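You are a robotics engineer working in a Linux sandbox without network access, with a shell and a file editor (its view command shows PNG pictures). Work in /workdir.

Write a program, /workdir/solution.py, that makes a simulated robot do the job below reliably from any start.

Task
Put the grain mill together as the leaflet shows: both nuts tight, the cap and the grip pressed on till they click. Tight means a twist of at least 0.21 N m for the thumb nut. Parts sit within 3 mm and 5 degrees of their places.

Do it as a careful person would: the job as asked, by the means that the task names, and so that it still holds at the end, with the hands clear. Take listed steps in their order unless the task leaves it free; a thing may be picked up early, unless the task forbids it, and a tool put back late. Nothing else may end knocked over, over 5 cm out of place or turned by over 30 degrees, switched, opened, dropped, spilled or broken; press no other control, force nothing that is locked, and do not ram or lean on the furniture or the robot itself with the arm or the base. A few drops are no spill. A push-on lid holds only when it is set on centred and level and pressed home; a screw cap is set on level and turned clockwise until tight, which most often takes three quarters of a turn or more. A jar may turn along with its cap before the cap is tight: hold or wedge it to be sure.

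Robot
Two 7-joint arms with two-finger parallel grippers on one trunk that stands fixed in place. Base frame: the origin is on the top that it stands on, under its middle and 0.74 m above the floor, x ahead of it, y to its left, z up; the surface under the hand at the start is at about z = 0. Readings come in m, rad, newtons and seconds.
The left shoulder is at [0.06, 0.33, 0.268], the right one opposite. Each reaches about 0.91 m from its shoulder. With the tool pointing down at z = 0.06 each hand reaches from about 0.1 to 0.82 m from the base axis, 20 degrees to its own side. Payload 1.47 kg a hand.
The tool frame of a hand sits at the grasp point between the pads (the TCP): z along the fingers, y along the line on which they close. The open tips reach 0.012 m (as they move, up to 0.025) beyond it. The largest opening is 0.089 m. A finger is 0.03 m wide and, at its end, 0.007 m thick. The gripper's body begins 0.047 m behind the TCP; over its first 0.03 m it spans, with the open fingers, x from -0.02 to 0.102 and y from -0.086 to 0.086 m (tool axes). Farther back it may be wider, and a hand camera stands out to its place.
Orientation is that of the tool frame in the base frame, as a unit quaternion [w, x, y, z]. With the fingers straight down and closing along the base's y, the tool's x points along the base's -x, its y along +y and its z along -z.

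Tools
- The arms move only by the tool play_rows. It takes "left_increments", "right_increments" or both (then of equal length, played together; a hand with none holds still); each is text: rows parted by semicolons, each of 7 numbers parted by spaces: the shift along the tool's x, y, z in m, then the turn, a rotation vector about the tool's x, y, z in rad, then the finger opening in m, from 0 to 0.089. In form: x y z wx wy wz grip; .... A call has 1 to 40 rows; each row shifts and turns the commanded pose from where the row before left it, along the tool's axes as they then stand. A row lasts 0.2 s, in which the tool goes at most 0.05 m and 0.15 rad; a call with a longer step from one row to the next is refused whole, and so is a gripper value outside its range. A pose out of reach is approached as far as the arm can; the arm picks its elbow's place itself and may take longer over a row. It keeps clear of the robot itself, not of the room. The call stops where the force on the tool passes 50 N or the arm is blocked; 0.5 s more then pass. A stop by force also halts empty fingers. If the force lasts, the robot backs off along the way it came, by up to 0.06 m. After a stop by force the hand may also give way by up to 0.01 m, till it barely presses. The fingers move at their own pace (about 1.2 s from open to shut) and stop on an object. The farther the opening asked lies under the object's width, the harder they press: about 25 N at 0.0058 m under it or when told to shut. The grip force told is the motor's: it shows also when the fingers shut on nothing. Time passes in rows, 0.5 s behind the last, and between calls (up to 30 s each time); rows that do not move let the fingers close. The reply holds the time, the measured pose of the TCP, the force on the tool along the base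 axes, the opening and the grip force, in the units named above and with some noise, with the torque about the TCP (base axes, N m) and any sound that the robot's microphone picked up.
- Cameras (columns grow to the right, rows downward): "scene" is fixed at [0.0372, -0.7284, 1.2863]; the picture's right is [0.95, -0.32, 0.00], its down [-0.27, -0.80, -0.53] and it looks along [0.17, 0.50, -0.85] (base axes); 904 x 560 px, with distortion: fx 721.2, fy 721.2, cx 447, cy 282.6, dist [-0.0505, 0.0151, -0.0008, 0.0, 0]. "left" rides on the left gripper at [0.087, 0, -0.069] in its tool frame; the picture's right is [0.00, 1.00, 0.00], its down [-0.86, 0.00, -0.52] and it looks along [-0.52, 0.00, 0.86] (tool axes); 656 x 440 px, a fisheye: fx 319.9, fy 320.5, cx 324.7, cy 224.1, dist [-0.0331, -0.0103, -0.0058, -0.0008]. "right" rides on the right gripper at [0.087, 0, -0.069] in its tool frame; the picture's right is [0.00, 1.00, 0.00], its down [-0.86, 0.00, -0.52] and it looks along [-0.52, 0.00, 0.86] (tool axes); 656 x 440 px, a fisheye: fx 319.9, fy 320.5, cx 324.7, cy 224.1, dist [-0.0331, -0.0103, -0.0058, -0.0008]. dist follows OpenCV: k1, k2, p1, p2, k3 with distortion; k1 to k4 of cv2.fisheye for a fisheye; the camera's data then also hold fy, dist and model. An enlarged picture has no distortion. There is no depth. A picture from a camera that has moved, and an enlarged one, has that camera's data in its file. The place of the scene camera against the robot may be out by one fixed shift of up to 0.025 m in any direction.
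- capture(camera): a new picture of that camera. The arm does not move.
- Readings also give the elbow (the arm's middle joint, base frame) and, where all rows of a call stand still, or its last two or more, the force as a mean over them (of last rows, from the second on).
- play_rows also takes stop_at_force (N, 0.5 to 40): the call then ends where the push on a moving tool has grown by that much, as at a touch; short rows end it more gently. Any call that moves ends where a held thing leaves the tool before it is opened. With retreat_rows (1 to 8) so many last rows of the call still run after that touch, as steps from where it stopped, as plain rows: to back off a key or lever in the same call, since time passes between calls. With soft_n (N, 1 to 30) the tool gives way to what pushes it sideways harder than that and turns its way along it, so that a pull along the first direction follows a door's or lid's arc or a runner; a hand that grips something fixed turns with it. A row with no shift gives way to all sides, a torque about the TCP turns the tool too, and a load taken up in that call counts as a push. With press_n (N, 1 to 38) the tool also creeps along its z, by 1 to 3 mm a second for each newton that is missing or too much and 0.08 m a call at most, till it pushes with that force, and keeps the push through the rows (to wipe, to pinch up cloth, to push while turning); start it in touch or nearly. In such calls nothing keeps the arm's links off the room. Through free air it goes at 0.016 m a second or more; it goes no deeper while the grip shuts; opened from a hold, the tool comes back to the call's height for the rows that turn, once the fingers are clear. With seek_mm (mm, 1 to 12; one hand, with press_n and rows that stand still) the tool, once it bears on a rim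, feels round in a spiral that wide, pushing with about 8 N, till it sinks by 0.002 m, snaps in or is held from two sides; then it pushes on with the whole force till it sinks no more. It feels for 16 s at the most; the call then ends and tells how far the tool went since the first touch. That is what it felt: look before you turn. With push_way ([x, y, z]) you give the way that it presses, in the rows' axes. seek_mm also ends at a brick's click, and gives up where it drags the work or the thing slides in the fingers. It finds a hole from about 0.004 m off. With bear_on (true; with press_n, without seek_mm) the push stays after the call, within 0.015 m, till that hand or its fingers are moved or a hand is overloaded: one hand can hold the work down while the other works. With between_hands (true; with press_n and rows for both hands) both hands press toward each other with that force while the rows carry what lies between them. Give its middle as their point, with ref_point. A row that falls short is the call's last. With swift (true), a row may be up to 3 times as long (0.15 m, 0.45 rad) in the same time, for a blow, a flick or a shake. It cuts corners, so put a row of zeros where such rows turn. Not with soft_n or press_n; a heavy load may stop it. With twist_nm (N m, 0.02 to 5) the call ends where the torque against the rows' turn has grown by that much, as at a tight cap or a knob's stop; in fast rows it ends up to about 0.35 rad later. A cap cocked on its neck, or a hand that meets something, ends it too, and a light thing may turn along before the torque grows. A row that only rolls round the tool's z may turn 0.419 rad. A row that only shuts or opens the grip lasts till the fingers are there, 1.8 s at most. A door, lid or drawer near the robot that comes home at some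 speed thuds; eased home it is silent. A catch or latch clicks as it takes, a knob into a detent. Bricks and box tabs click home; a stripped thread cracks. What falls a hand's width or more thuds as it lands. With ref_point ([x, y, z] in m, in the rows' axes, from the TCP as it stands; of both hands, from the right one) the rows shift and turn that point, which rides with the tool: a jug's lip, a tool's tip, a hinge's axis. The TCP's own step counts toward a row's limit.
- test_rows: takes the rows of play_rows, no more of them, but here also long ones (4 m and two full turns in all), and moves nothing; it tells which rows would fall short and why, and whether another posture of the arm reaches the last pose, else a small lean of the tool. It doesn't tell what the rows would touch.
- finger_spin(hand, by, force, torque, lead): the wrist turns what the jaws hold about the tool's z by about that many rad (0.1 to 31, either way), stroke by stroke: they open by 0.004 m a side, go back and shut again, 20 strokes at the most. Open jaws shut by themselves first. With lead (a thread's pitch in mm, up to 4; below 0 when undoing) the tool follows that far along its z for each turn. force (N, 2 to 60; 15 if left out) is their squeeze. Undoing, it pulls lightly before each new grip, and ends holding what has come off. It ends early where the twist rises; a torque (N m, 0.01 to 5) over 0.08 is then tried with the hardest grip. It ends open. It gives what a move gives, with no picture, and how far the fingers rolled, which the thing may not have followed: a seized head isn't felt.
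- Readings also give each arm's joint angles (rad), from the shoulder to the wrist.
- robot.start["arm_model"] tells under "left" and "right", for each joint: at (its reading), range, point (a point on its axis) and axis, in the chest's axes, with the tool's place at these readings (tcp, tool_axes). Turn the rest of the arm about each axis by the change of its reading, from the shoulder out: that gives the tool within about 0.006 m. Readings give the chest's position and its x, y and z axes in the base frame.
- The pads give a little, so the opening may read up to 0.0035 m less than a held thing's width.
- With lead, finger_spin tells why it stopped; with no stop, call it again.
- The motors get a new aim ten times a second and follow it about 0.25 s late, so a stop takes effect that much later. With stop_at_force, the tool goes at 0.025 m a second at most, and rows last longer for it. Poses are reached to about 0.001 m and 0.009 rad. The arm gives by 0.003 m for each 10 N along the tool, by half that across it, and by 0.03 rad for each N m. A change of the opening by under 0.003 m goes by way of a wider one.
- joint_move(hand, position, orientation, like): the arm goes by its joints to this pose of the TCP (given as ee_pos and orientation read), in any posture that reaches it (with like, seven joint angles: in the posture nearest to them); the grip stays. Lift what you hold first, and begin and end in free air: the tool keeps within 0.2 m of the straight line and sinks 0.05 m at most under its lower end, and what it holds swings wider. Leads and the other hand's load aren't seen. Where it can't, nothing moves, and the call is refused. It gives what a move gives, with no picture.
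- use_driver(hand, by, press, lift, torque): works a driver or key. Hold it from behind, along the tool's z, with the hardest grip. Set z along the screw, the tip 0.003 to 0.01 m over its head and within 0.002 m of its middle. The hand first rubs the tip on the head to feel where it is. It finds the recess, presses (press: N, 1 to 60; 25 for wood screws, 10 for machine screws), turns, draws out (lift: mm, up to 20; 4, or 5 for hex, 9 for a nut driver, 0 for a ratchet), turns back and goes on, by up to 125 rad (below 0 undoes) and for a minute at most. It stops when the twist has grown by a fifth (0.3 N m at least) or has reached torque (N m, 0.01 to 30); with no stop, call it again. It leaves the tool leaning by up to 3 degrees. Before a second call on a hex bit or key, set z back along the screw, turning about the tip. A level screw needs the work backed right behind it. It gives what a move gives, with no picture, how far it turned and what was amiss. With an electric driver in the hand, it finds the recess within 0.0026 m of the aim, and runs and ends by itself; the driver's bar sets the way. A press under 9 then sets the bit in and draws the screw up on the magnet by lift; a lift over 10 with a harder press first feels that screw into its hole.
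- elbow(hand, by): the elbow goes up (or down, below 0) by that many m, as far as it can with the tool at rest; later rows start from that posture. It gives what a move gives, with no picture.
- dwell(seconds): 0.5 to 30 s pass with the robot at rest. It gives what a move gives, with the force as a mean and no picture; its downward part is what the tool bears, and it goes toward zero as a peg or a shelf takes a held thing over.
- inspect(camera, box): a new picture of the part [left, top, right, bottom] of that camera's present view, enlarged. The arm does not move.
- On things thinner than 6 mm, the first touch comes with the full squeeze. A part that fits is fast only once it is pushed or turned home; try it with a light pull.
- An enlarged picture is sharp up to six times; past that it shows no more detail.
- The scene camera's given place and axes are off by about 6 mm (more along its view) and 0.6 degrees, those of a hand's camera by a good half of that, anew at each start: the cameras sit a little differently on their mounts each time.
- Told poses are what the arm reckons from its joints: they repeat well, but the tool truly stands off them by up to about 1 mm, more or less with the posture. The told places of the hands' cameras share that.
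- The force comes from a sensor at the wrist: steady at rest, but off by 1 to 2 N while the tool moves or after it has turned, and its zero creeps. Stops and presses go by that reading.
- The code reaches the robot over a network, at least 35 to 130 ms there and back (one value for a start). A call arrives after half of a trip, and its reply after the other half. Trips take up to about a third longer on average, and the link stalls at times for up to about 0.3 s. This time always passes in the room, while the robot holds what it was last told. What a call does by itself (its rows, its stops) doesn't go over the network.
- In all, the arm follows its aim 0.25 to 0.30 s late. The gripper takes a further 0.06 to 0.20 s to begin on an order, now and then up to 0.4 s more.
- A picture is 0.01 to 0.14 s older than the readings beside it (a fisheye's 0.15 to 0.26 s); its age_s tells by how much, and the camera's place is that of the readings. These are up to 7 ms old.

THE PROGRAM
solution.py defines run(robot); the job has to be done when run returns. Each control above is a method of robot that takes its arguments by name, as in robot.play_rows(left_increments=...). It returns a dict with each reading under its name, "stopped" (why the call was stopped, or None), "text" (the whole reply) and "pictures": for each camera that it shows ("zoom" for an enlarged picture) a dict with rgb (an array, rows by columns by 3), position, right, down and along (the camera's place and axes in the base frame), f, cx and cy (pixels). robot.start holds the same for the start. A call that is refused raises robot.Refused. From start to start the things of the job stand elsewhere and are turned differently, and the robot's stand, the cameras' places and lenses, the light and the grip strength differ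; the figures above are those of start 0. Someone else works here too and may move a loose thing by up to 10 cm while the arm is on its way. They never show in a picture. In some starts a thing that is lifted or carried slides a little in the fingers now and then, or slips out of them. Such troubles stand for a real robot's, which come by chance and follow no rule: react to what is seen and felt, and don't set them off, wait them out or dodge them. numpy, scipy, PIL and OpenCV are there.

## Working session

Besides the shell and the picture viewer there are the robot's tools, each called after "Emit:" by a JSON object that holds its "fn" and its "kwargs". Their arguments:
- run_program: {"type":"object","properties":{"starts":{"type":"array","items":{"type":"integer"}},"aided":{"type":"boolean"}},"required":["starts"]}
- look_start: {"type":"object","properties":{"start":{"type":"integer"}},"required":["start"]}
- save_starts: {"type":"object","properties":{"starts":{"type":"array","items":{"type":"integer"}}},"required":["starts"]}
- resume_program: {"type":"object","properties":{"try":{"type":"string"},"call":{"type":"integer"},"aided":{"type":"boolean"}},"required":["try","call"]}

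Start 0 reads:
clock: 0.0
left_ee_pos: [0.4118, 0.211, 0.3254]
left_orientation: [0.0, 0.0, 1.0, 0.0]
left_contact_force: [0.0, 0.0, 0.0]
left_ft_torque: [0.0, 0.0, 0.0]
left_grip_width: 0.0889
left_gripper_force: 0.0
left_joint angles: [0.654, -0.38, -0.269, 2.124, -0.101, 1.388, -2.719]
left_elbow: [0.0189, 0.379, 0.559]
right_ee_pos: [0.3441, -0.1874, 0.3733]
right_orientation: [0.0, 0.0, 1.0, 0.0]
right_contact_force: [0.0, 0.0, 0.0]
right_ft_torque: [0.0, 0.0, 0.0]
right_grip_width: 0.0889
right_gripper_force: 0.1
right_joint angles: [1.103, -0.602, -0.431, 2.105, -0.239, 1.595, -2.407]
right_elbow: [0.0219, -0.4531, 0.5361]
chest position: [-0.0, 0.0001, 0.268]
chest axes: [[1.0, -0.0002, 0.0], [0.0002, 1.0, 0.0], [0.0, 0.0, 1.0]]
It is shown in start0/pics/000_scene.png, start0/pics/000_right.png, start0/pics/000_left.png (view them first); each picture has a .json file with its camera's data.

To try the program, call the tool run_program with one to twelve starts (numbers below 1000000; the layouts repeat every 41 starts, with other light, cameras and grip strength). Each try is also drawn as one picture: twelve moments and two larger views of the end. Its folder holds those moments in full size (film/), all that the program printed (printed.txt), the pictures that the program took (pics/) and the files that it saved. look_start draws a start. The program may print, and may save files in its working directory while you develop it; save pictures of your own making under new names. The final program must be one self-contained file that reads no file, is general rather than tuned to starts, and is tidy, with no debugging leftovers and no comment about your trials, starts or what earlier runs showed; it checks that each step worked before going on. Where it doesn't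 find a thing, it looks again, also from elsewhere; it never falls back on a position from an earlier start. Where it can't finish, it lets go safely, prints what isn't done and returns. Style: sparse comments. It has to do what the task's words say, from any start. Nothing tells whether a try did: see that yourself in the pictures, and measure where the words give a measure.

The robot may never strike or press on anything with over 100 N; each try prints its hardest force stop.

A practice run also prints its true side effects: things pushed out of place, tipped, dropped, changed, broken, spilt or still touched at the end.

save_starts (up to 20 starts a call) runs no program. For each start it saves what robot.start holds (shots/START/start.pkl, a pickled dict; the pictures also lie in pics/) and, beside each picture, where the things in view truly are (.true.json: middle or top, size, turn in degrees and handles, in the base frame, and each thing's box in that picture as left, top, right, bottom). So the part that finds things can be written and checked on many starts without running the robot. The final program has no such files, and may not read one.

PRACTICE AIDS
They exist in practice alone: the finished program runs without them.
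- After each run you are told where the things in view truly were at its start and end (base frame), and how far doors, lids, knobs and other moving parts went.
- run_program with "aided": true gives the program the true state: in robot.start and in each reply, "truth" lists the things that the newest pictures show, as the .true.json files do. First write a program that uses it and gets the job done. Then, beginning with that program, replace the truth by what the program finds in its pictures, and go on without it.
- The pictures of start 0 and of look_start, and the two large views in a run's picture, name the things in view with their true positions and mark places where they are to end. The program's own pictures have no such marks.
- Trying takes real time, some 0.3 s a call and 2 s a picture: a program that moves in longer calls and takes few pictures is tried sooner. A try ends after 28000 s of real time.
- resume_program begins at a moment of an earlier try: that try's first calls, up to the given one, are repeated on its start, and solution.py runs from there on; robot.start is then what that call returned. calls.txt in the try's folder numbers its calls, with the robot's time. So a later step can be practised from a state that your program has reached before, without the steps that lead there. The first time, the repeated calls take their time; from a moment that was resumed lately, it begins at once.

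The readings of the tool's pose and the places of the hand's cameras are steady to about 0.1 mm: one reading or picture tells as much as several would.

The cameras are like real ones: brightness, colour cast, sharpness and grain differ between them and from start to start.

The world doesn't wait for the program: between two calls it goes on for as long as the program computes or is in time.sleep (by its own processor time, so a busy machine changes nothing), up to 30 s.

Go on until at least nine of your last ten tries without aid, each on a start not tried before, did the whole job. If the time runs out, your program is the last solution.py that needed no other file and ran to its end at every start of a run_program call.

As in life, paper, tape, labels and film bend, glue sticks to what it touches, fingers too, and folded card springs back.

```bash
cd /workdir; ls -laR . | head -50; cat start0/pics/*.json; nproc; free -g; python3 -c "import cv2, scipy, numpy; print(cv2.__version__, scipy.__version__, numpy.__version__)"
```

```text
.:
total 16
drwxr-xr-x  4 agent agent 4096 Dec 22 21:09 .
drwxr-xr-x 22 root  root  4096 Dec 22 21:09 ..
drwxr-xr-x  2 agent agent 4096 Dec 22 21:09 pics
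drwxr-xr-x  3 agent agent 4096 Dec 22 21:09 start0

./pics:
total 8
drwxr-xr-x 2 agent agent 4096 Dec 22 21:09 .
drwxr-xr-x 4 agent agent 4096 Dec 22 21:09 ..

./start0:
total 12
drwxr-xr-x 3 agent agent 4096 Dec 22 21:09 .
drwxr-xr-x 4 agent agent 4096 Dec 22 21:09 ..
drwxr-xr-x 2 agent agent 4096 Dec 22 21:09 pics

./start0/pics:
total 1284
drwxr-xr-x 2 agent agent   4096 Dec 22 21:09 .
drwxr-xr-x 3 agent agent   4096 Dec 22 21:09 ..
-rw-r--r-- 1 agent agent    273 Jan  1  1970 000_left.json
-rw-r--r-- 1 agent agent 333036 Jan  1  1970 000_left.png
-rw-r--r-- 1 agent agent    275 Jan  1  1970 000_right.json
-rw-r--r-- 1 agent agent 373537 Jan  1  1970 000_right.png
-rw-r--r-- 1 agent agent    273 Jan  1  1970 000_scene.json
-rw-r--r-- 1 agent agent 581586 Jan  1  1970 000_scene.png
{"position": [0.3247, 0.2106, 0.3948], "right": [0.0015, 1.0, -0.001], "down": [0.855, -0.0007, 0.5185], "along": [0.5185, -0.0016, -0.855], "f": 319.9, "cx": 324.7, "cy": 224.1, "fy": 320.5, "dist": [-0.0331, -0.0103, -0.0058, -0.0008], "model": "fisheye", "age_s": 0.245}{"position": [0.2559, -0.1872, 0.4417], "right": [0.0009, 1.0, -0.0007], "down": [0.8551, -0.0004, 0.5185], "along": [0.5185, -0.001, -0.8551], "f": 319.9, "cx": 324.7, "cy": 224.1, "fy": 320.5, "dist": [-0.0331, -0.0103, -0.0058, -0.0008], "model": "fisheye", "age_s": 0.19}{"position": [0.0372, -0.7284, 1.2863], "right": [0.9477, -0.3191, 0.0], "down": [-0.2703, -0.8026, -0.5318], "along": [0.1697, 0.504, -0.8469], "f": 721.2, "cx": 447.0, "cy": 282.6, "fy": 721.2, "dist": [-0.0505, 0.0151, -0.0008, 0.0, 0], "model": "radial", "age_s": 0.08}2
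               total        used        free      shared  buff/cache   available
Mem:               3           0           3           0           0           3
Swap:              0           0           0
4.12.0 1.16.1 2.3.5
```

View /workdir/start0/pics/000_scene.png

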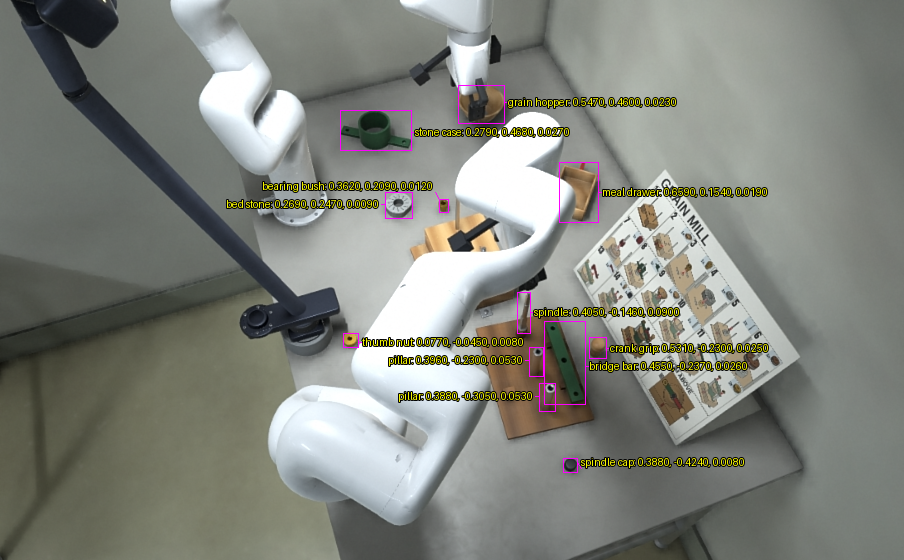

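View /workdir/start0/pics/000_right.png

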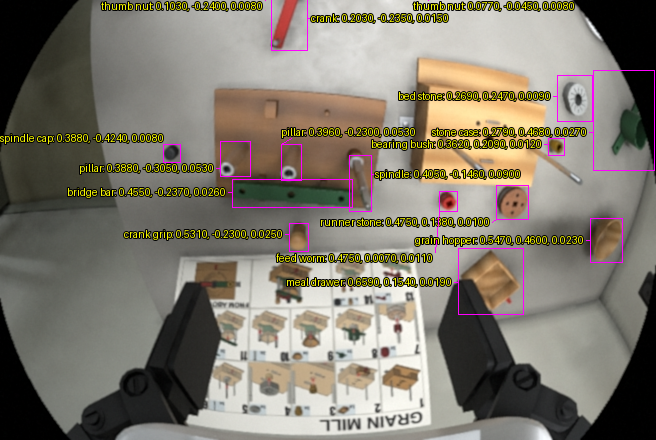

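View /workdir/start0/pics/000_left.png

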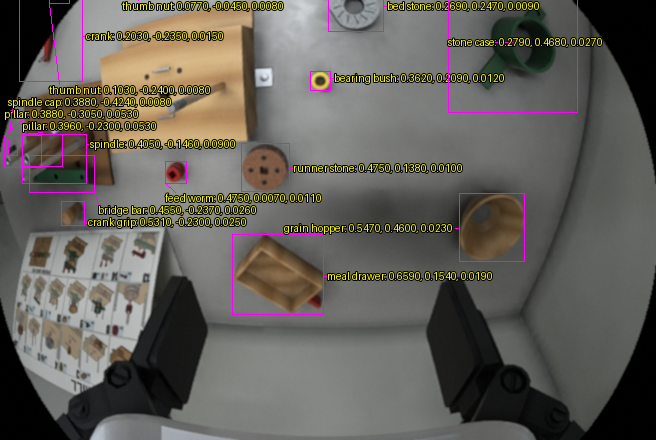

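Emit:
{"fn": "save_starts", "kwargs": {"starts": [0,1,2,3,4,5,6,7,8,9,10,11,12,13,14,15,16,17,18,19]}}

```text
shots/0: start.pkl, pics/000_scene.true.json, pics/000_right.true.json, pics/000_left.true.json
shots/1: start.pkl, pics/000_scene.true.json, pics/000_right.true.json, pics/000_left.true.json
shots/2: start.pkl, pics/000_scene.true.json, pics/000_right.true.json, pics/000_left.true.json
shots/3: start.pkl, pics/000_scene.true.json, pics/000_right.true.json, pics/000_left.true.json
shots/4: start.pkl, pics/000_scene.true.json, pics/000_right.true.json, pics/000_left.true.json
shots/5: start.pkl, pics/000_scene.true.json, pics/000_right.true.json, pics/000_left.true.json
shots/6: start.pkl, pics/000_scene.true.json, pics/000_right.true.json, pics/000_left.true.json
shots/7: start.pkl, pics/000_scene.true.json, pics/000_right.true.json, pics/000_left.true.json
shots/8: start.pkl, pics/000_scene.true.json, pics/000_right.true.json, pics/000_left.true.json
shots/9: start.pkl, pics/000_scene.true.json, pics/000_right.true.json, pics/000_left.true.json
shots/10: start.pkl, pics/000_scene.true.json, pics/000_right.true.json, pics/000_left.true.json
shots/11: start.pkl, pics/000_scene.true.json, pics/000_right.true.json, pics/000_left.true.json
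shots/12: start.pkl, pics/000_scene.true.json, pics/000_right.true.json, pics/000_left.true.json
shots/13: start.pkl, pics/000_scene.true.json, pics/000_right.true.json, pics/000_left.true.json
shots/14: start.pkl, pics/000_scene.true.json, pics/000_right.true.json, pics/000_left.true.json
shots/15: start.pkl, pics/000_scene.true.json, pics/000_right.true.json, pics/000_left.true.json
shots/16: start.pkl, pics/000_scene.true.json, pics/000_right.true.json, pics/000_left.true.json
shots/17: start.pkl, pics/000_scene.true.json, pics/000_right.true.json, pics/000_left.true.json
shots/18: start.pkl, pics/000_scene.true.json, pics/000_right.true.json, pics/000_left.true.json
shots/19: start.pkl, pics/000_scene.true.json, pics/000_right.true.json, pics/000_left.true.json
```

```bash
cd /workdir; cat > solution.py <<'E'
import numpy as np, cv2
def run(robot):
    print({k:(v if k not in('pictures',) else list(v)) for k,v in robot.start.items()})
    r=robot.inspect(camera="scene",box=[570,165,805,445])
    print(r['text'])
    z=r['pictures']['zoom']; print({k:(v if k!='rgb' else v.shape) for k,v in z.items()})
    for box in ([600,180,720,280],[570,240,690,340],[660,240,780,340],[610,310,730,410],[680,310,800,410],[630,360,740,445]):
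        robot.inspect(camera="scene",box=box)
    for box in ([170,245,440,430],[180,250,310,340],[300,250,430,340],[180,330,310,420],[300,330,430,420]):
        robot.inspect(camera="right",box=box)
E
```

```text
(no output)
```

Emit:
{"fn": "run_program", "kwargs": {"starts": [0], "aided": true}}

```text
start 0: the program ran to its end; ended at 2 s after 12 calls; force stops 0; side effects: none; picture: runs/002_start0/film.png
truly, at the start (base frame, m): meal drawer middle [0.659, 0.154, 0.019], turned 140.0 degrees; bearing bush middle [0.362, 0.209, 0.012], turned 72.0 degrees; bed stone middle [0.269, 0.247, 0.009], turned -148.0 degrees; spindle middle [0.405, -0.146, 0.09], turned -96.0 degrees; runner stone middle [0.475, 0.138, 0.01], turned 87.0 degrees; feed worm middle [0.475, 0.007, 0.011], turned -63.0 degrees; stone case middle [0.279, 0.468, 0.027], turned -35.0 degrees; grain hopper middle [0.547, 0.46, 0.023], turned 159.0 degrees; bridge bar middle [0.455, -0.237, 0.026], turned -96.0 degrees; pillar middle [0.396, -0.23, 0.053], turned -96.0 degrees; pillar middle [0.388, -0.305, 0.053], turned -96.0 degrees; crank middle [0.203, -0.235, 0.015], turned -20.0 degrees; thumb nut middle [0.077, -0.045, 0.008], turned -91.0 degrees; thumb nut middle [0.103, -0.24, 0.008], turned 94.0 degrees; spindle cap middle [0.388, -0.424, 0.008], turned 113.0 degrees; crank grip middle [0.531, -0.23, 0.025], turned 146.0 degrees
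truly, at the end (base frame, m): meal drawer middle [0.659, 0.154, 0.019], turned 140.0 degrees; bearing bush middle [0.362, 0.209, 0.012], turned 72.0 degrees; bed stone middle [0.269, 0.247, 0.009], turned -148.0 degrees; spindle middle [0.405, -0.146, 0.09], turned -96.0 degrees; runner stone middle [0.475, 0.138, 0.01], turned 87.0 degrees; feed worm middle [0.475, 0.007, 0.011], turned -63.0 degrees; stone case middle [0.279, 0.468, 0.027], turned -35.0 degrees; grain hopper middle [0.547, 0.46, 0.023], turned 159.0 degrees; bridge bar middle [0.455, -0.237, 0.026], turned -96.0 degrees; pillar middle [0.396, -0.23, 0.053], turned -96.0 degrees; pillar middle [0.388, -0.305, 0.053], turned -96.0 degrees; crank middle [0.203, -0.235, 0.015], turned -20.0 degrees; thumb nut middle [0.077, -0.045, 0.008], turned -91.0 degrees; thumb nut middle [0.103, -0.24, 0.008], turned 94.0 degrees; spindle cap middle [0.388, -0.424, 0.008], turned 113.0 degrees; crank grip middle [0.531, -0.23, 0.025], turned 146.0 degrees
]}, {'name': 'thumb nut', 'centre': [0.077, -0.045, 0.008], 'size': [0.028, 0.028, 0.015], 'yaw': -91.0, 'tilt': 0, 'foot_top_z': [0.0, 0.015]}, {'name': 'thumb nut', 'centre': [0.103, -0.24, 0.008], 'size': [0.028, 0.028, 0.015], 'yaw': 94.0, 'tilt': 0, 'foot_top_z': [0.0, 0.015]}, {'name': 'spindle cap', 'centre': [0.388, -0.424, 0.008], 'size': [0.022, 0.022, 0.016], 'yaw': 113.0, 'tilt': 0, 'foot_top_z': [0.0, 0.016]}, {'name': 'crank grip', 'centre': [0.531, -0.23, 0.025], 'size': [0.029, 0.029, 0.049], 'yaw': 146.0, 'tilt': 0, 'foot_top_z': [0.0, 0.049]}], 'pictures': ['scene', 'right', 'left'], 'arm_model': {'left': {'at': [0.65485, -0.38118, -0.2693, 2.12354, -0.10088, 1.38736, -2.71975], 'range': [[-3.05433, 3.05433], [-2.02458, 2.05949], [-3.05433, 3.05433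], [-0.05236, 3.15905], [-3.05433, 3.05433], [-1.65806, 3.10669], [-3.05433, 3.05433]], 'point': [[0.06, 0.33, 0.0], [0.06, 0.33, 0.0], [-0.0265, 0.3964, 0.272], [0.0193, 0.3789, 0.2908], [0.3425, 0.2422, 0.3043], [0.3425, 0.2422, 0.3043], [0.4118, 0.211, 0.2073]], 'axis': [[0.0, 0.0, -1.0], [0.6091, 0.7931, 0.0], [0.2951, -0.2266, -0.9282], [0.3912, 0.915, -0.099], [-0.8969, 0.4031, 0.182], [0.41, 0.9121, 0.0001], [-0.0004, 0.0001, 1.0]], 'slides': [False, False, False, False, False, False, False], 'tcp': [0.4119, 0.211, 0.0575], 'tool_axes': [[-1.0, 0.0006, -0.0004], [0.0006, 1.0, -0.0001], [0.0004, -0.0001, -1.0]]}, 'right': {'at': [1.10375, -0.60249, -0.43179, 2.10434, -0.23928, 1.59436, -2.40629], 'range': [[-3.05433, 3.05433], [-2.02458, 2.05949], [-3.05433, 3.05433], [-0.05236, 3.15905], [-3.05433, 3.05433], [-1.65806, 3.10669], [-3.05433, 3.05433]], 'point': [[0.06, -0.33, 0.0], [0.06, -0.33, 0.0], [-0.0148, -0.4782, 0.2415], [0.0226, -0.4531, 0.2685], [0.2875, -0.2383, 0.352], [0.2875, -0.2383, 0.352], [0.3439, -0.1873, 0.255]], 'axis': [[0.0, 0.0, 1.0], [-0.8929, 0.4502, 0.0], [-0.2551, -0.5059, 0.824], [-0.6557, 0.7168, 0.2371], [0.7416, 0.6705, 0.024], [-0.6707, 0.7418, 0.0001], [0.0002, 0.0003, -1.0]], 'slides': [False, False, False, False, False, False, False], 'tcp': [0.344, -0.1872, 0.1052], 'tool_axes': [[-1.0, 0.0002, -0.0002], [0.0002, 1.0, 0.0003], [0.0002, 0.0003, -1.0]]}}}
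1.99 times; it has an f, cx and cy of its own
{'position': array([ 0.0372, -0.7284,  1.2863]), 'right': array([ 0.9477, -0.3191,  0.    ]), 'down': array([-0.2703, -0.8026, -0.5318]), 'along': array([ 0.1697,  0.504 , -0.8469]), 'f': 1433.3, 'cx': -31.4, 'cy': 236.2, 'age_s': 0.077, 'rgb': (564, 904, 3)}
```

```bash
cd /workdir; ls runs/*/ runs/*/pics shots/0/pics; cat runs/002_start0/calls.txt; cat shots/0/pics/000_right.true.json; echo; head -c 2500 runs/002_start0/printed.txt
```

```text
runs/002_start0/:
calls.txt
film
film.png
pics
printed.txt
solution.py

runs/002_start0/pics:
000_left.json
000_left.png
000_right.json
000_right.png
000_scene.json
000_scene.png
001_zoom.json
001_zoom.png
002_zoom.json
002_zoom.png
003_zoom.json
003_zoom.png
004_zoom.json
004_zoom.png
005_zoom.json
005_zoom.png
006_zoom.json
006_zoom.png
007_zoom.json
007_zoom.png
008_zoom.json
008_zoom.png
009_zoom.json
009_zoom.png
010_zoom.json
010_zoom.png
011_zoom.json
011_zoom.png
012_zoom.json
012_zoom.png

shots/0/pics:
000_left.json
000_left.png
000_left.true.json
000_right.json
000_right.png
000_right.true.json
000_scene.json
000_scene.png
000_scene.true.json
1 0.1 s inspect
2 0.3 s inspect
3 0.4 s inspect
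4 0.6 s inspect
5 0.7 s inspect
6 0.8 s inspect
7 1.0 s inspect
8 1.1 s inspect
9 1.2 s inspect
10 1.4 s inspect
11 1.5 s inspect
12 1.7 s inspect
{"time_s": 0.0, "things": [{"name": "meal drawer", "centre": [0.659, 0.154, 0.019], "size": [0.081, 0.142, 0.037], "yaw": 140.0, "tilt": 0, "foot_top_z": [0.0, 0.037], "box": [458, 248, 523, 314]}, {"name": "bearing bush", "centre": [0.362, 0.209, 0.012], "size": [0.022, 0.022, 0.024], "yaw": 72.0, "tilt": 0, "foot_top_z": [0.0, 0.024], "box": [548, 138, 564, 155]}, {"name": "bed stone", "centre": [0.269, 0.247, 0.009], "size": [0.058, 0.052, 0.018], "yaw": -148.0, "tilt": 0, "foot_top_z": [0.0, 0.018], "box": [557, 75, 592, 121]}, {"name": "spindle", "centre": [0.405, -0.146, 0.09], "size": [0.019, 0.019, 0.159], "yaw": -96.0, "tilt": 0, "foot_top_z": [0.01, 0.169], "box": [349, 155, 371, 211]}, {"name": "runner stone", "centre": [0.475, 0.138, 0.01], "size": [0.057, 0.057, 0.02], "yaw": 87.0, "tilt": 0, "foot_top_z": [0.0, 0.02], "box": [496, 185, 528, 219]}, {"name": "feed worm", "centre": [0.475, 0.007, 0.011], "size": [0.023, 0.023, 0.022], "yaw": -63.0, "tilt": 0, "foot_top_z": [0.0, 0.022], "box": [439, 191, 457, 211]}, {"name": "stone case", "centre": [0.279, 0.468, 0.027], "size": [0.172, 0.076, 0.054], "yaw": -35.0, "tilt": 0, "foot_top_z": [0.0, 0.054], "box": [593, 70, 654, 170]}, {"name": "grain hopper", "centre": [0.547, 0.46, 0.023], "size": [0.112, 0.112, 0.046], "yaw": 159.0, "tilt": 0, "foot_top_z": [0.0, 0.046], "box": [590, 218, 622, 262]}, {"name": "bridge bar", "centre": [0.455, -0.237, 0.026], "size": [0.172, 0.024, 0.012], "yaw": -96.0, "tilt": 0, "foot_top_z": [0.02, 0.032], "box": [232, 179, 352, 207]}, {"name": "pillar", "centre": [0.396, -0.23, 0.053], "size": [0.018, 0.018, 0.09], "yaw": -96.0, "tilt":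 0, "foot_top_z": [0.008, 0.098], "box": [281, 144, 301, 180]}, {"name": "pillar", "centre": [0.388, -0.305, 0.053], "size": [0.018, 0.018, 0.09], "yaw": -96.0, "tilt": 0, "foot_top_z": [0.008, 0.098], "box": [220, 141, 250, 176]}, {"name": "crank", "centre": [0.203, -0.235, 0.015], "size": [0.097, 0.022, 0.044], "yaw": -20.0, "tilt": 14, "foot_top_z": [-0.018, 0.048], "box": [271, -18, 307, 50]}, {"name": "thumb nut", "centre": [0.077, -0.045, 0.008], "size": [0.028, 0.028, 0.015], "yaw": -91.0, "tilt": 0, "foot_top_z": [0.0, 0.015], "box": [413, -65, 443, -42]}, {"name": "thumb nut", "centre": [0.103, -0.24, 0.008], "size": [0.028, 0.028, 0.015], "yaw": 94.0, "tilt": 0, "foot_top_z": [0.0, 0.015], "box": [269, -57, 296, -37]}, {"name": "spindle cap", "centre": [0.388, -0.424, 0.008], "size": [0.022, 0.022, 0.016], "yaw": 113.0, "tilt": 0, "foot_top_z": [0.0, 0.016], "box": [163, 144, 180, 162]}, {"name": "crank grip", "centre": [0.531, -0.23, 0.025], "size": [0.029, 0.029, 0.049], "yaw": 146.0, "tilt": 0, "foot_top_z": [0.0, 0.049], "box": [289, 223, 308, 251]}]}
{'stopped': None, 'text': 'clock: 0.0\nleft_ee_pos: [0.4118, 0.211, 0.3254]\nleft_orientation: [0.0, 0.0, 1.0, 0.0]\nleft_contact_force: [0.0, 0.0, 0.0]\nleft_ft_torque: [0.0, 0.0, 0.0]\nleft_grip_width: 0.0889\nleft_gripper_force: 0.0\nleft_joint angles: [0.654, -0.38, -0.269, 2.124, -0.101, 1.388, -2.719]\nleft_elbow: [0.0189, 0.379, 0.559]\nright_ee_pos: [0.3441, -0.1874, 0.3733]\nright_orientation: [0.0, 0.0, 1.0, 0.0]\nright_contact_force: [0.0, 0.0, 0.0]\nright_ft_torque: [0.0, 0.0, 0.0]\nright_grip_width: 0.0889\nright_gripper_force: 0.1\nright_joint angles: [1.103, -0.602, -0.431, 2.105, -0.239, 1.595, -2.407]\nright_elbow: [0.0219, -0.4531, 0.5361]\nchest position: [-0.0, 0.0001, 0.268]\nchest axes: [[1.0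, -0.0002, 0.0], [0.0002, 1.0, 0.0], [0.0, 0.0, 1.0]]', 'clock': 0.0, 'left_ee_pos': [0.4118, 0.211, 0.3254], 'left_orientation': [0.0, 0.0, 1.0, 0.0], 'left_contact_force': [0.0, 0.0, 0.0], 'left_ft_torque': [0.0, 0.0, 0.0], 'left_grip_width': 0.0889, 'left_gripper_force': 0.0, 'left_joint angles': [0.654, -0.38, -0.269, 2.124, -0.101, 1.388, -2.719], 'left_elbow': [0.0189, 0.379, 0.559], 'right_ee_pos': [0.3441, -0.1874, 0.3733], 'right_orientation': [0.0, 0.0, 1.0, 0.0], 'right_contact_force': [0.0, 0.0, 0.0], 'right_ft_torque': [0.0, 0.0, 0.0], 'right_grip_width': 0.0889, 'right_gripper_force': 0.1, 'right_joint angles': [1.103, -0.602, -0.431, 2.105, -0.239, 1.595, -2.407], 'right_elbow': [0.0219, -0.4531, 0.5361], 'chest position': [-0.0, 0.0001, 0.268], 'chest axes': [[1.0, -0.0002, 0.0], [0.0002, 1.0, 0.0], [0.0, 0.0, 1.0]], 'truth': [{'name': 'meal drawer', 'centre': [0.659, 0.154, 0.019], 'size': [0.081, 0.142, 0.037], 'yaw': 140.0, 'tilt': 0, 'foot_top_z': [0.0, 0.037]}, {'name': 'bearing bush', 'centre': [0.362, 0.209, 0.012], 'size': [0.022, 0.022, 0.024], 'yaw': 72.0, 'tilt': 0, 'foot_top_z': [0.0, 0.024]}, {'name': 'bed stone', 'centre': [0.269, 0.247, 0.009], 'size': [0.058, 0.052, 0.018], 'yaw': -148.0, 'tilt': 0, 'foot_top_z': [0.0, 0.018]}, {'name': 'spindle', 'centre': [0.405, -0.146, 0.09], 'size': [0.019, 0.019, 0.159], 'yaw': -96.0, 'tilt': 0, 'foot_top_z': [0.01, 0.169]}, {'name': 'runner stone', 'centre': [0.475, 0.138, 0.01], 'size': [0.057, 0.057, 0.02], 'yaw': 87.0, 'tilt': 0, 'foot_top_z': [0.0, 0.02]}, {'name': 'feed worm', 'centre': [0.475, 0.007, 0.011], 'size': [0.023, 0.023, 0.022], 'yaw': -63.0, 'tilt': 0, 'foot_top_z': [0.0, 0.022]}, {'name': 'stone case', 'centre': [0.279, 0.468, 0.027], 'size': [0.172, 0.076, 
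```

View /workdir/runs/002_start0/pics/001_zoom.png

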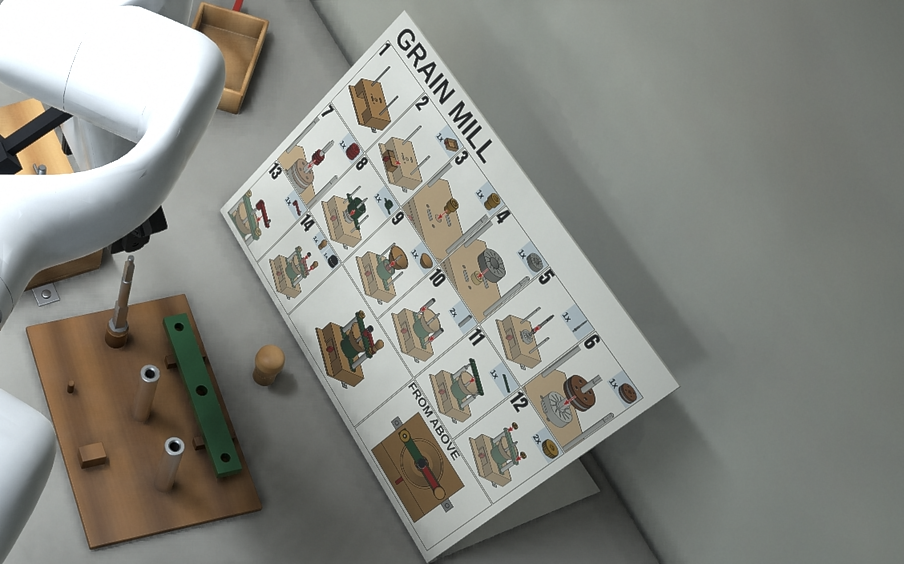

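View /workdir/runs/002_start0/pics/008_zoom.png

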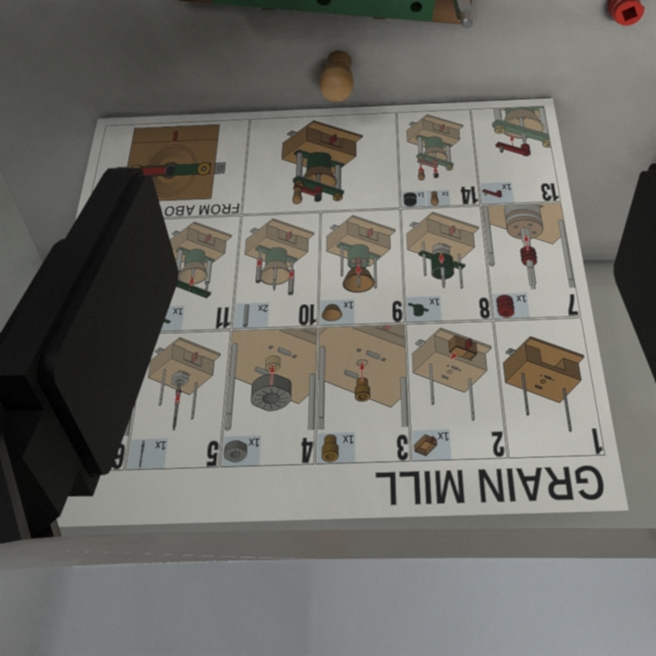

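```bash
cd /workdir; mkdir -p tmp; cat > tmp/ov.py <<'E'
import pickle, numpy as np, cv2, json
ims=[]
for s in range(20):
    d=pickle.load(open(f'shots/{s}/start.pkl','rb'))
    im=d['pictures']['scene']['rgb'][:,:,::-1].copy()
    cv2.putText(im,str(s),(10,40),0,1.3,(0,255,255),2)
    ims.append(im)
    print(s,d['left_ee_pos'],d['right_ee_pos'],d['chest position'],d['pictures']['scene']['position'],d['pictures']['scene']['rgb'].shape,d['pictures']['left']['rgb'].shape,d['pictures']['left']['f'],d['pictures']['scene']['f'])
for k in range(2):
    cv2.imwrite(f'tmp/ov{k}.png',np.vstack([np.hstack([cv2.resize(ims[k*6+r*2+c+1],(904,560)) for c in range(2)]) for r in range(3)]))
print(d.keys()); print({k:v for k,v in d['pictures']['left'].items() if k!='rgb'})
E
python3 tmp/ov.py
```

```text
0 [0.4118, 0.211, 0.3254] [0.3441, -0.1874, 0.3733] [-0.0, 0.0001, 0.268] [ 0.0372 -0.7284  1.2863] (560, 904, 3) (440, 656, 3) 319.9 721.2
1 [0.3618, 0.1511, 0.4043] [0.3807, -0.0918, 0.3591] [0.0001, 0.0001, 0.268] [ 0.0208 -0.685   0.6651] (560, 904, 3) (440, 656, 3) 319.9 721.2
2 [0.3195, -0.027, 0.3676] [0.3661, -0.401, 0.383] [0.0, 0.0, 0.2678] [-0.059  -0.9293  1.1361] (560, 904, 3) (440, 656, 3) 319.9 721.2
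3 [0.3763, 0.2708, 0.4264] [0.3718, -0.122, 0.3568] [0.0002, -0.0001, 0.2681] [-0.2118 -0.33    0.97  ] (560, 904, 3) (440, 656, 3) 319.9 517.8
4 [0.336, 0.2009, 0.401] [0.3713, -0.1262, 0.3632] [-0.0, -0.0001, 0.2678] [ 0.122  -0.6852  0.7108] (560, 904, 3) (440, 656, 3) 319.9 648.7
5 [0.3857, 0.0723, 0.3628] [0.344, -0.3097, 0.4044] [0.0, 0.0001, 0.2682] [ 0.0821 -0.9584  0.4218] (560, 904, 3) (440, 656, 3) 319.9 542.0
6 [0.3913, 0.016, 0.4094] [0.3028, -0.2484, 0.4326] [-0.0, -0.0001, 0.268] [-0.1141 -0.0692  1.0953] (560, 904, 3) (440, 656, 3) 319.9 721.2
7 [0.3977, 0.237, 0.3499] [0.3165, -0.0503, 0.3828] [-0.0001, 0.0, 0.268] [-0.0376 -0.7209  0.5909] (560, 904, 3) (440, 656, 3) 319.9 721.2
8 [0.3492, 0.1776, 0.3764] [0.366, -0.1376, 0.4286] [0.0, -0.0001, 0.2681] [-0.1033  0.0294  1.4881] (560, 904, 3) (440, 656, 3) 319.9 721.2
9 [0.4562, 0.0756, 0.4338] [0.3932, -0.2431, 0.3237] [0.0, -0.0, 0.2682] [ 0.0345 -0.2172  1.1525] (560, 904, 3) (440, 656, 3) 319.9 499.5
10 [0.3897, -0.0386, 0.3044] [0.3577, -0.3965, 0.3287] [-0.0002, 0.0001, 0.2679] [ 0.107  -0.9424  0.7325] (560, 904, 3) (440, 656, 3) 319.9 647.5
11 [0.3174, -0.0451, 0.3921] [0.3696, -0.5233, 0.3545] [-0.0, 0.0, 0.2681] [-0.2949 -1.137   0.879 ] (560, 904, 3) (440, 656, 3) 319.9 721.2
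12 [0.3914, 0.0081, 0.3906] [0.2906, -0.2627, 0.4209] [-0.0002, 0.0001, 0.268] [-0.7278 -1.5361  1.5014] (560, 904, 3) (440, 656, 3) 319.9 721.2
13 [0.3908, -0.0292, 0.3039] [0.37, -0.5319, 0.3956] [-0.0, -0.0, 0.268] [ 0.1904 -1.0219  0.4919] (560, 904, 3) (440, 656, 3) 319.9 588.6
14 [0.3587, 0.1586, 0.3617] [0.349, -0.1759, 0.3786] [-0.0001, 0.0, 0.268] [-0.0359 -0.8229  0.5273] (560, 904, 3) (440, 656, 3) 319.9 654.5
15 [0.3619, 0.1488, 0.4012] [0.3384, -0.1978, 0.3679] [0.0, 0.0, 0.2681] [-0.08    0.0132  0.7639] (560, 904, 3) (440, 656, 3) 319.9 380.1
16 [0.3596, 0.155, 0.3918] [0.3624, -0.1486, 0.3792] [-0.0, 0.0, 0.2679] [ 0.2244 -0.8535  0.4364] (560, 904, 3) (440, 656, 3) 319.9 577.8
17 [0.3708, 0.1255, 0.3339] [0.3487, -0.1787, 0.3382] [-0.0001, 0.0001, 0.268] [-0.0407 -0.9833  0.8809] (560, 904, 3) (440, 656, 3) 319.9 721.2
18 [0.3661, 0.2831, 0.3294] [0.3845, -0.0744, 0.3363] [0.0002, 0.0001, 0.2681] [ 0.1903 -0.6394  0.7966] (560, 904, 3) (440, 656, 3) 319.9 697.5
19 [0.391, -0.028, 0.3698] [0.3637, -0.4179, 0.3316] [0.0, -0.0001, 0.268] [-0.2794 -0.9671  0.9605] (560, 904, 3) (440, 656, 3) 319.9 721.2
dict_keys(['stopped', 'text', 'clock', 'left_ee_pos', 'left_orientation', 'left_contact_force', 'left_ft_torque', 'left_grip_width', 'left_gripper_force', 'left_joint angles', 'left_elbow', 'right_ee_pos', 'right_orientation', 'right_contact_force', 'right_ft_torque', 'right_grip_width', 'right_gripper_force', 'right_joint angles', 'right_elbow', 'chest position', 'chest axes', 'pictures', 'arm_model'])
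{'position': array([ 0.3046, -0.0275,  0.4389]), 'right': array([-0.0011,  1.    , -0.002 ]), 'down': array([0.8548, 0.002 , 0.5188]), 'along': array([ 0.5188, -0.0011, -0.8548]), 'f': 319.9, 'cx': 324.7, 'cy': 224.1, 'fy': 320.5, 'dist': array([-0.0331, -0.0103, -0.0058, -0.0008]), 'model': 'fisheye', 'age_s': 0.207}
```

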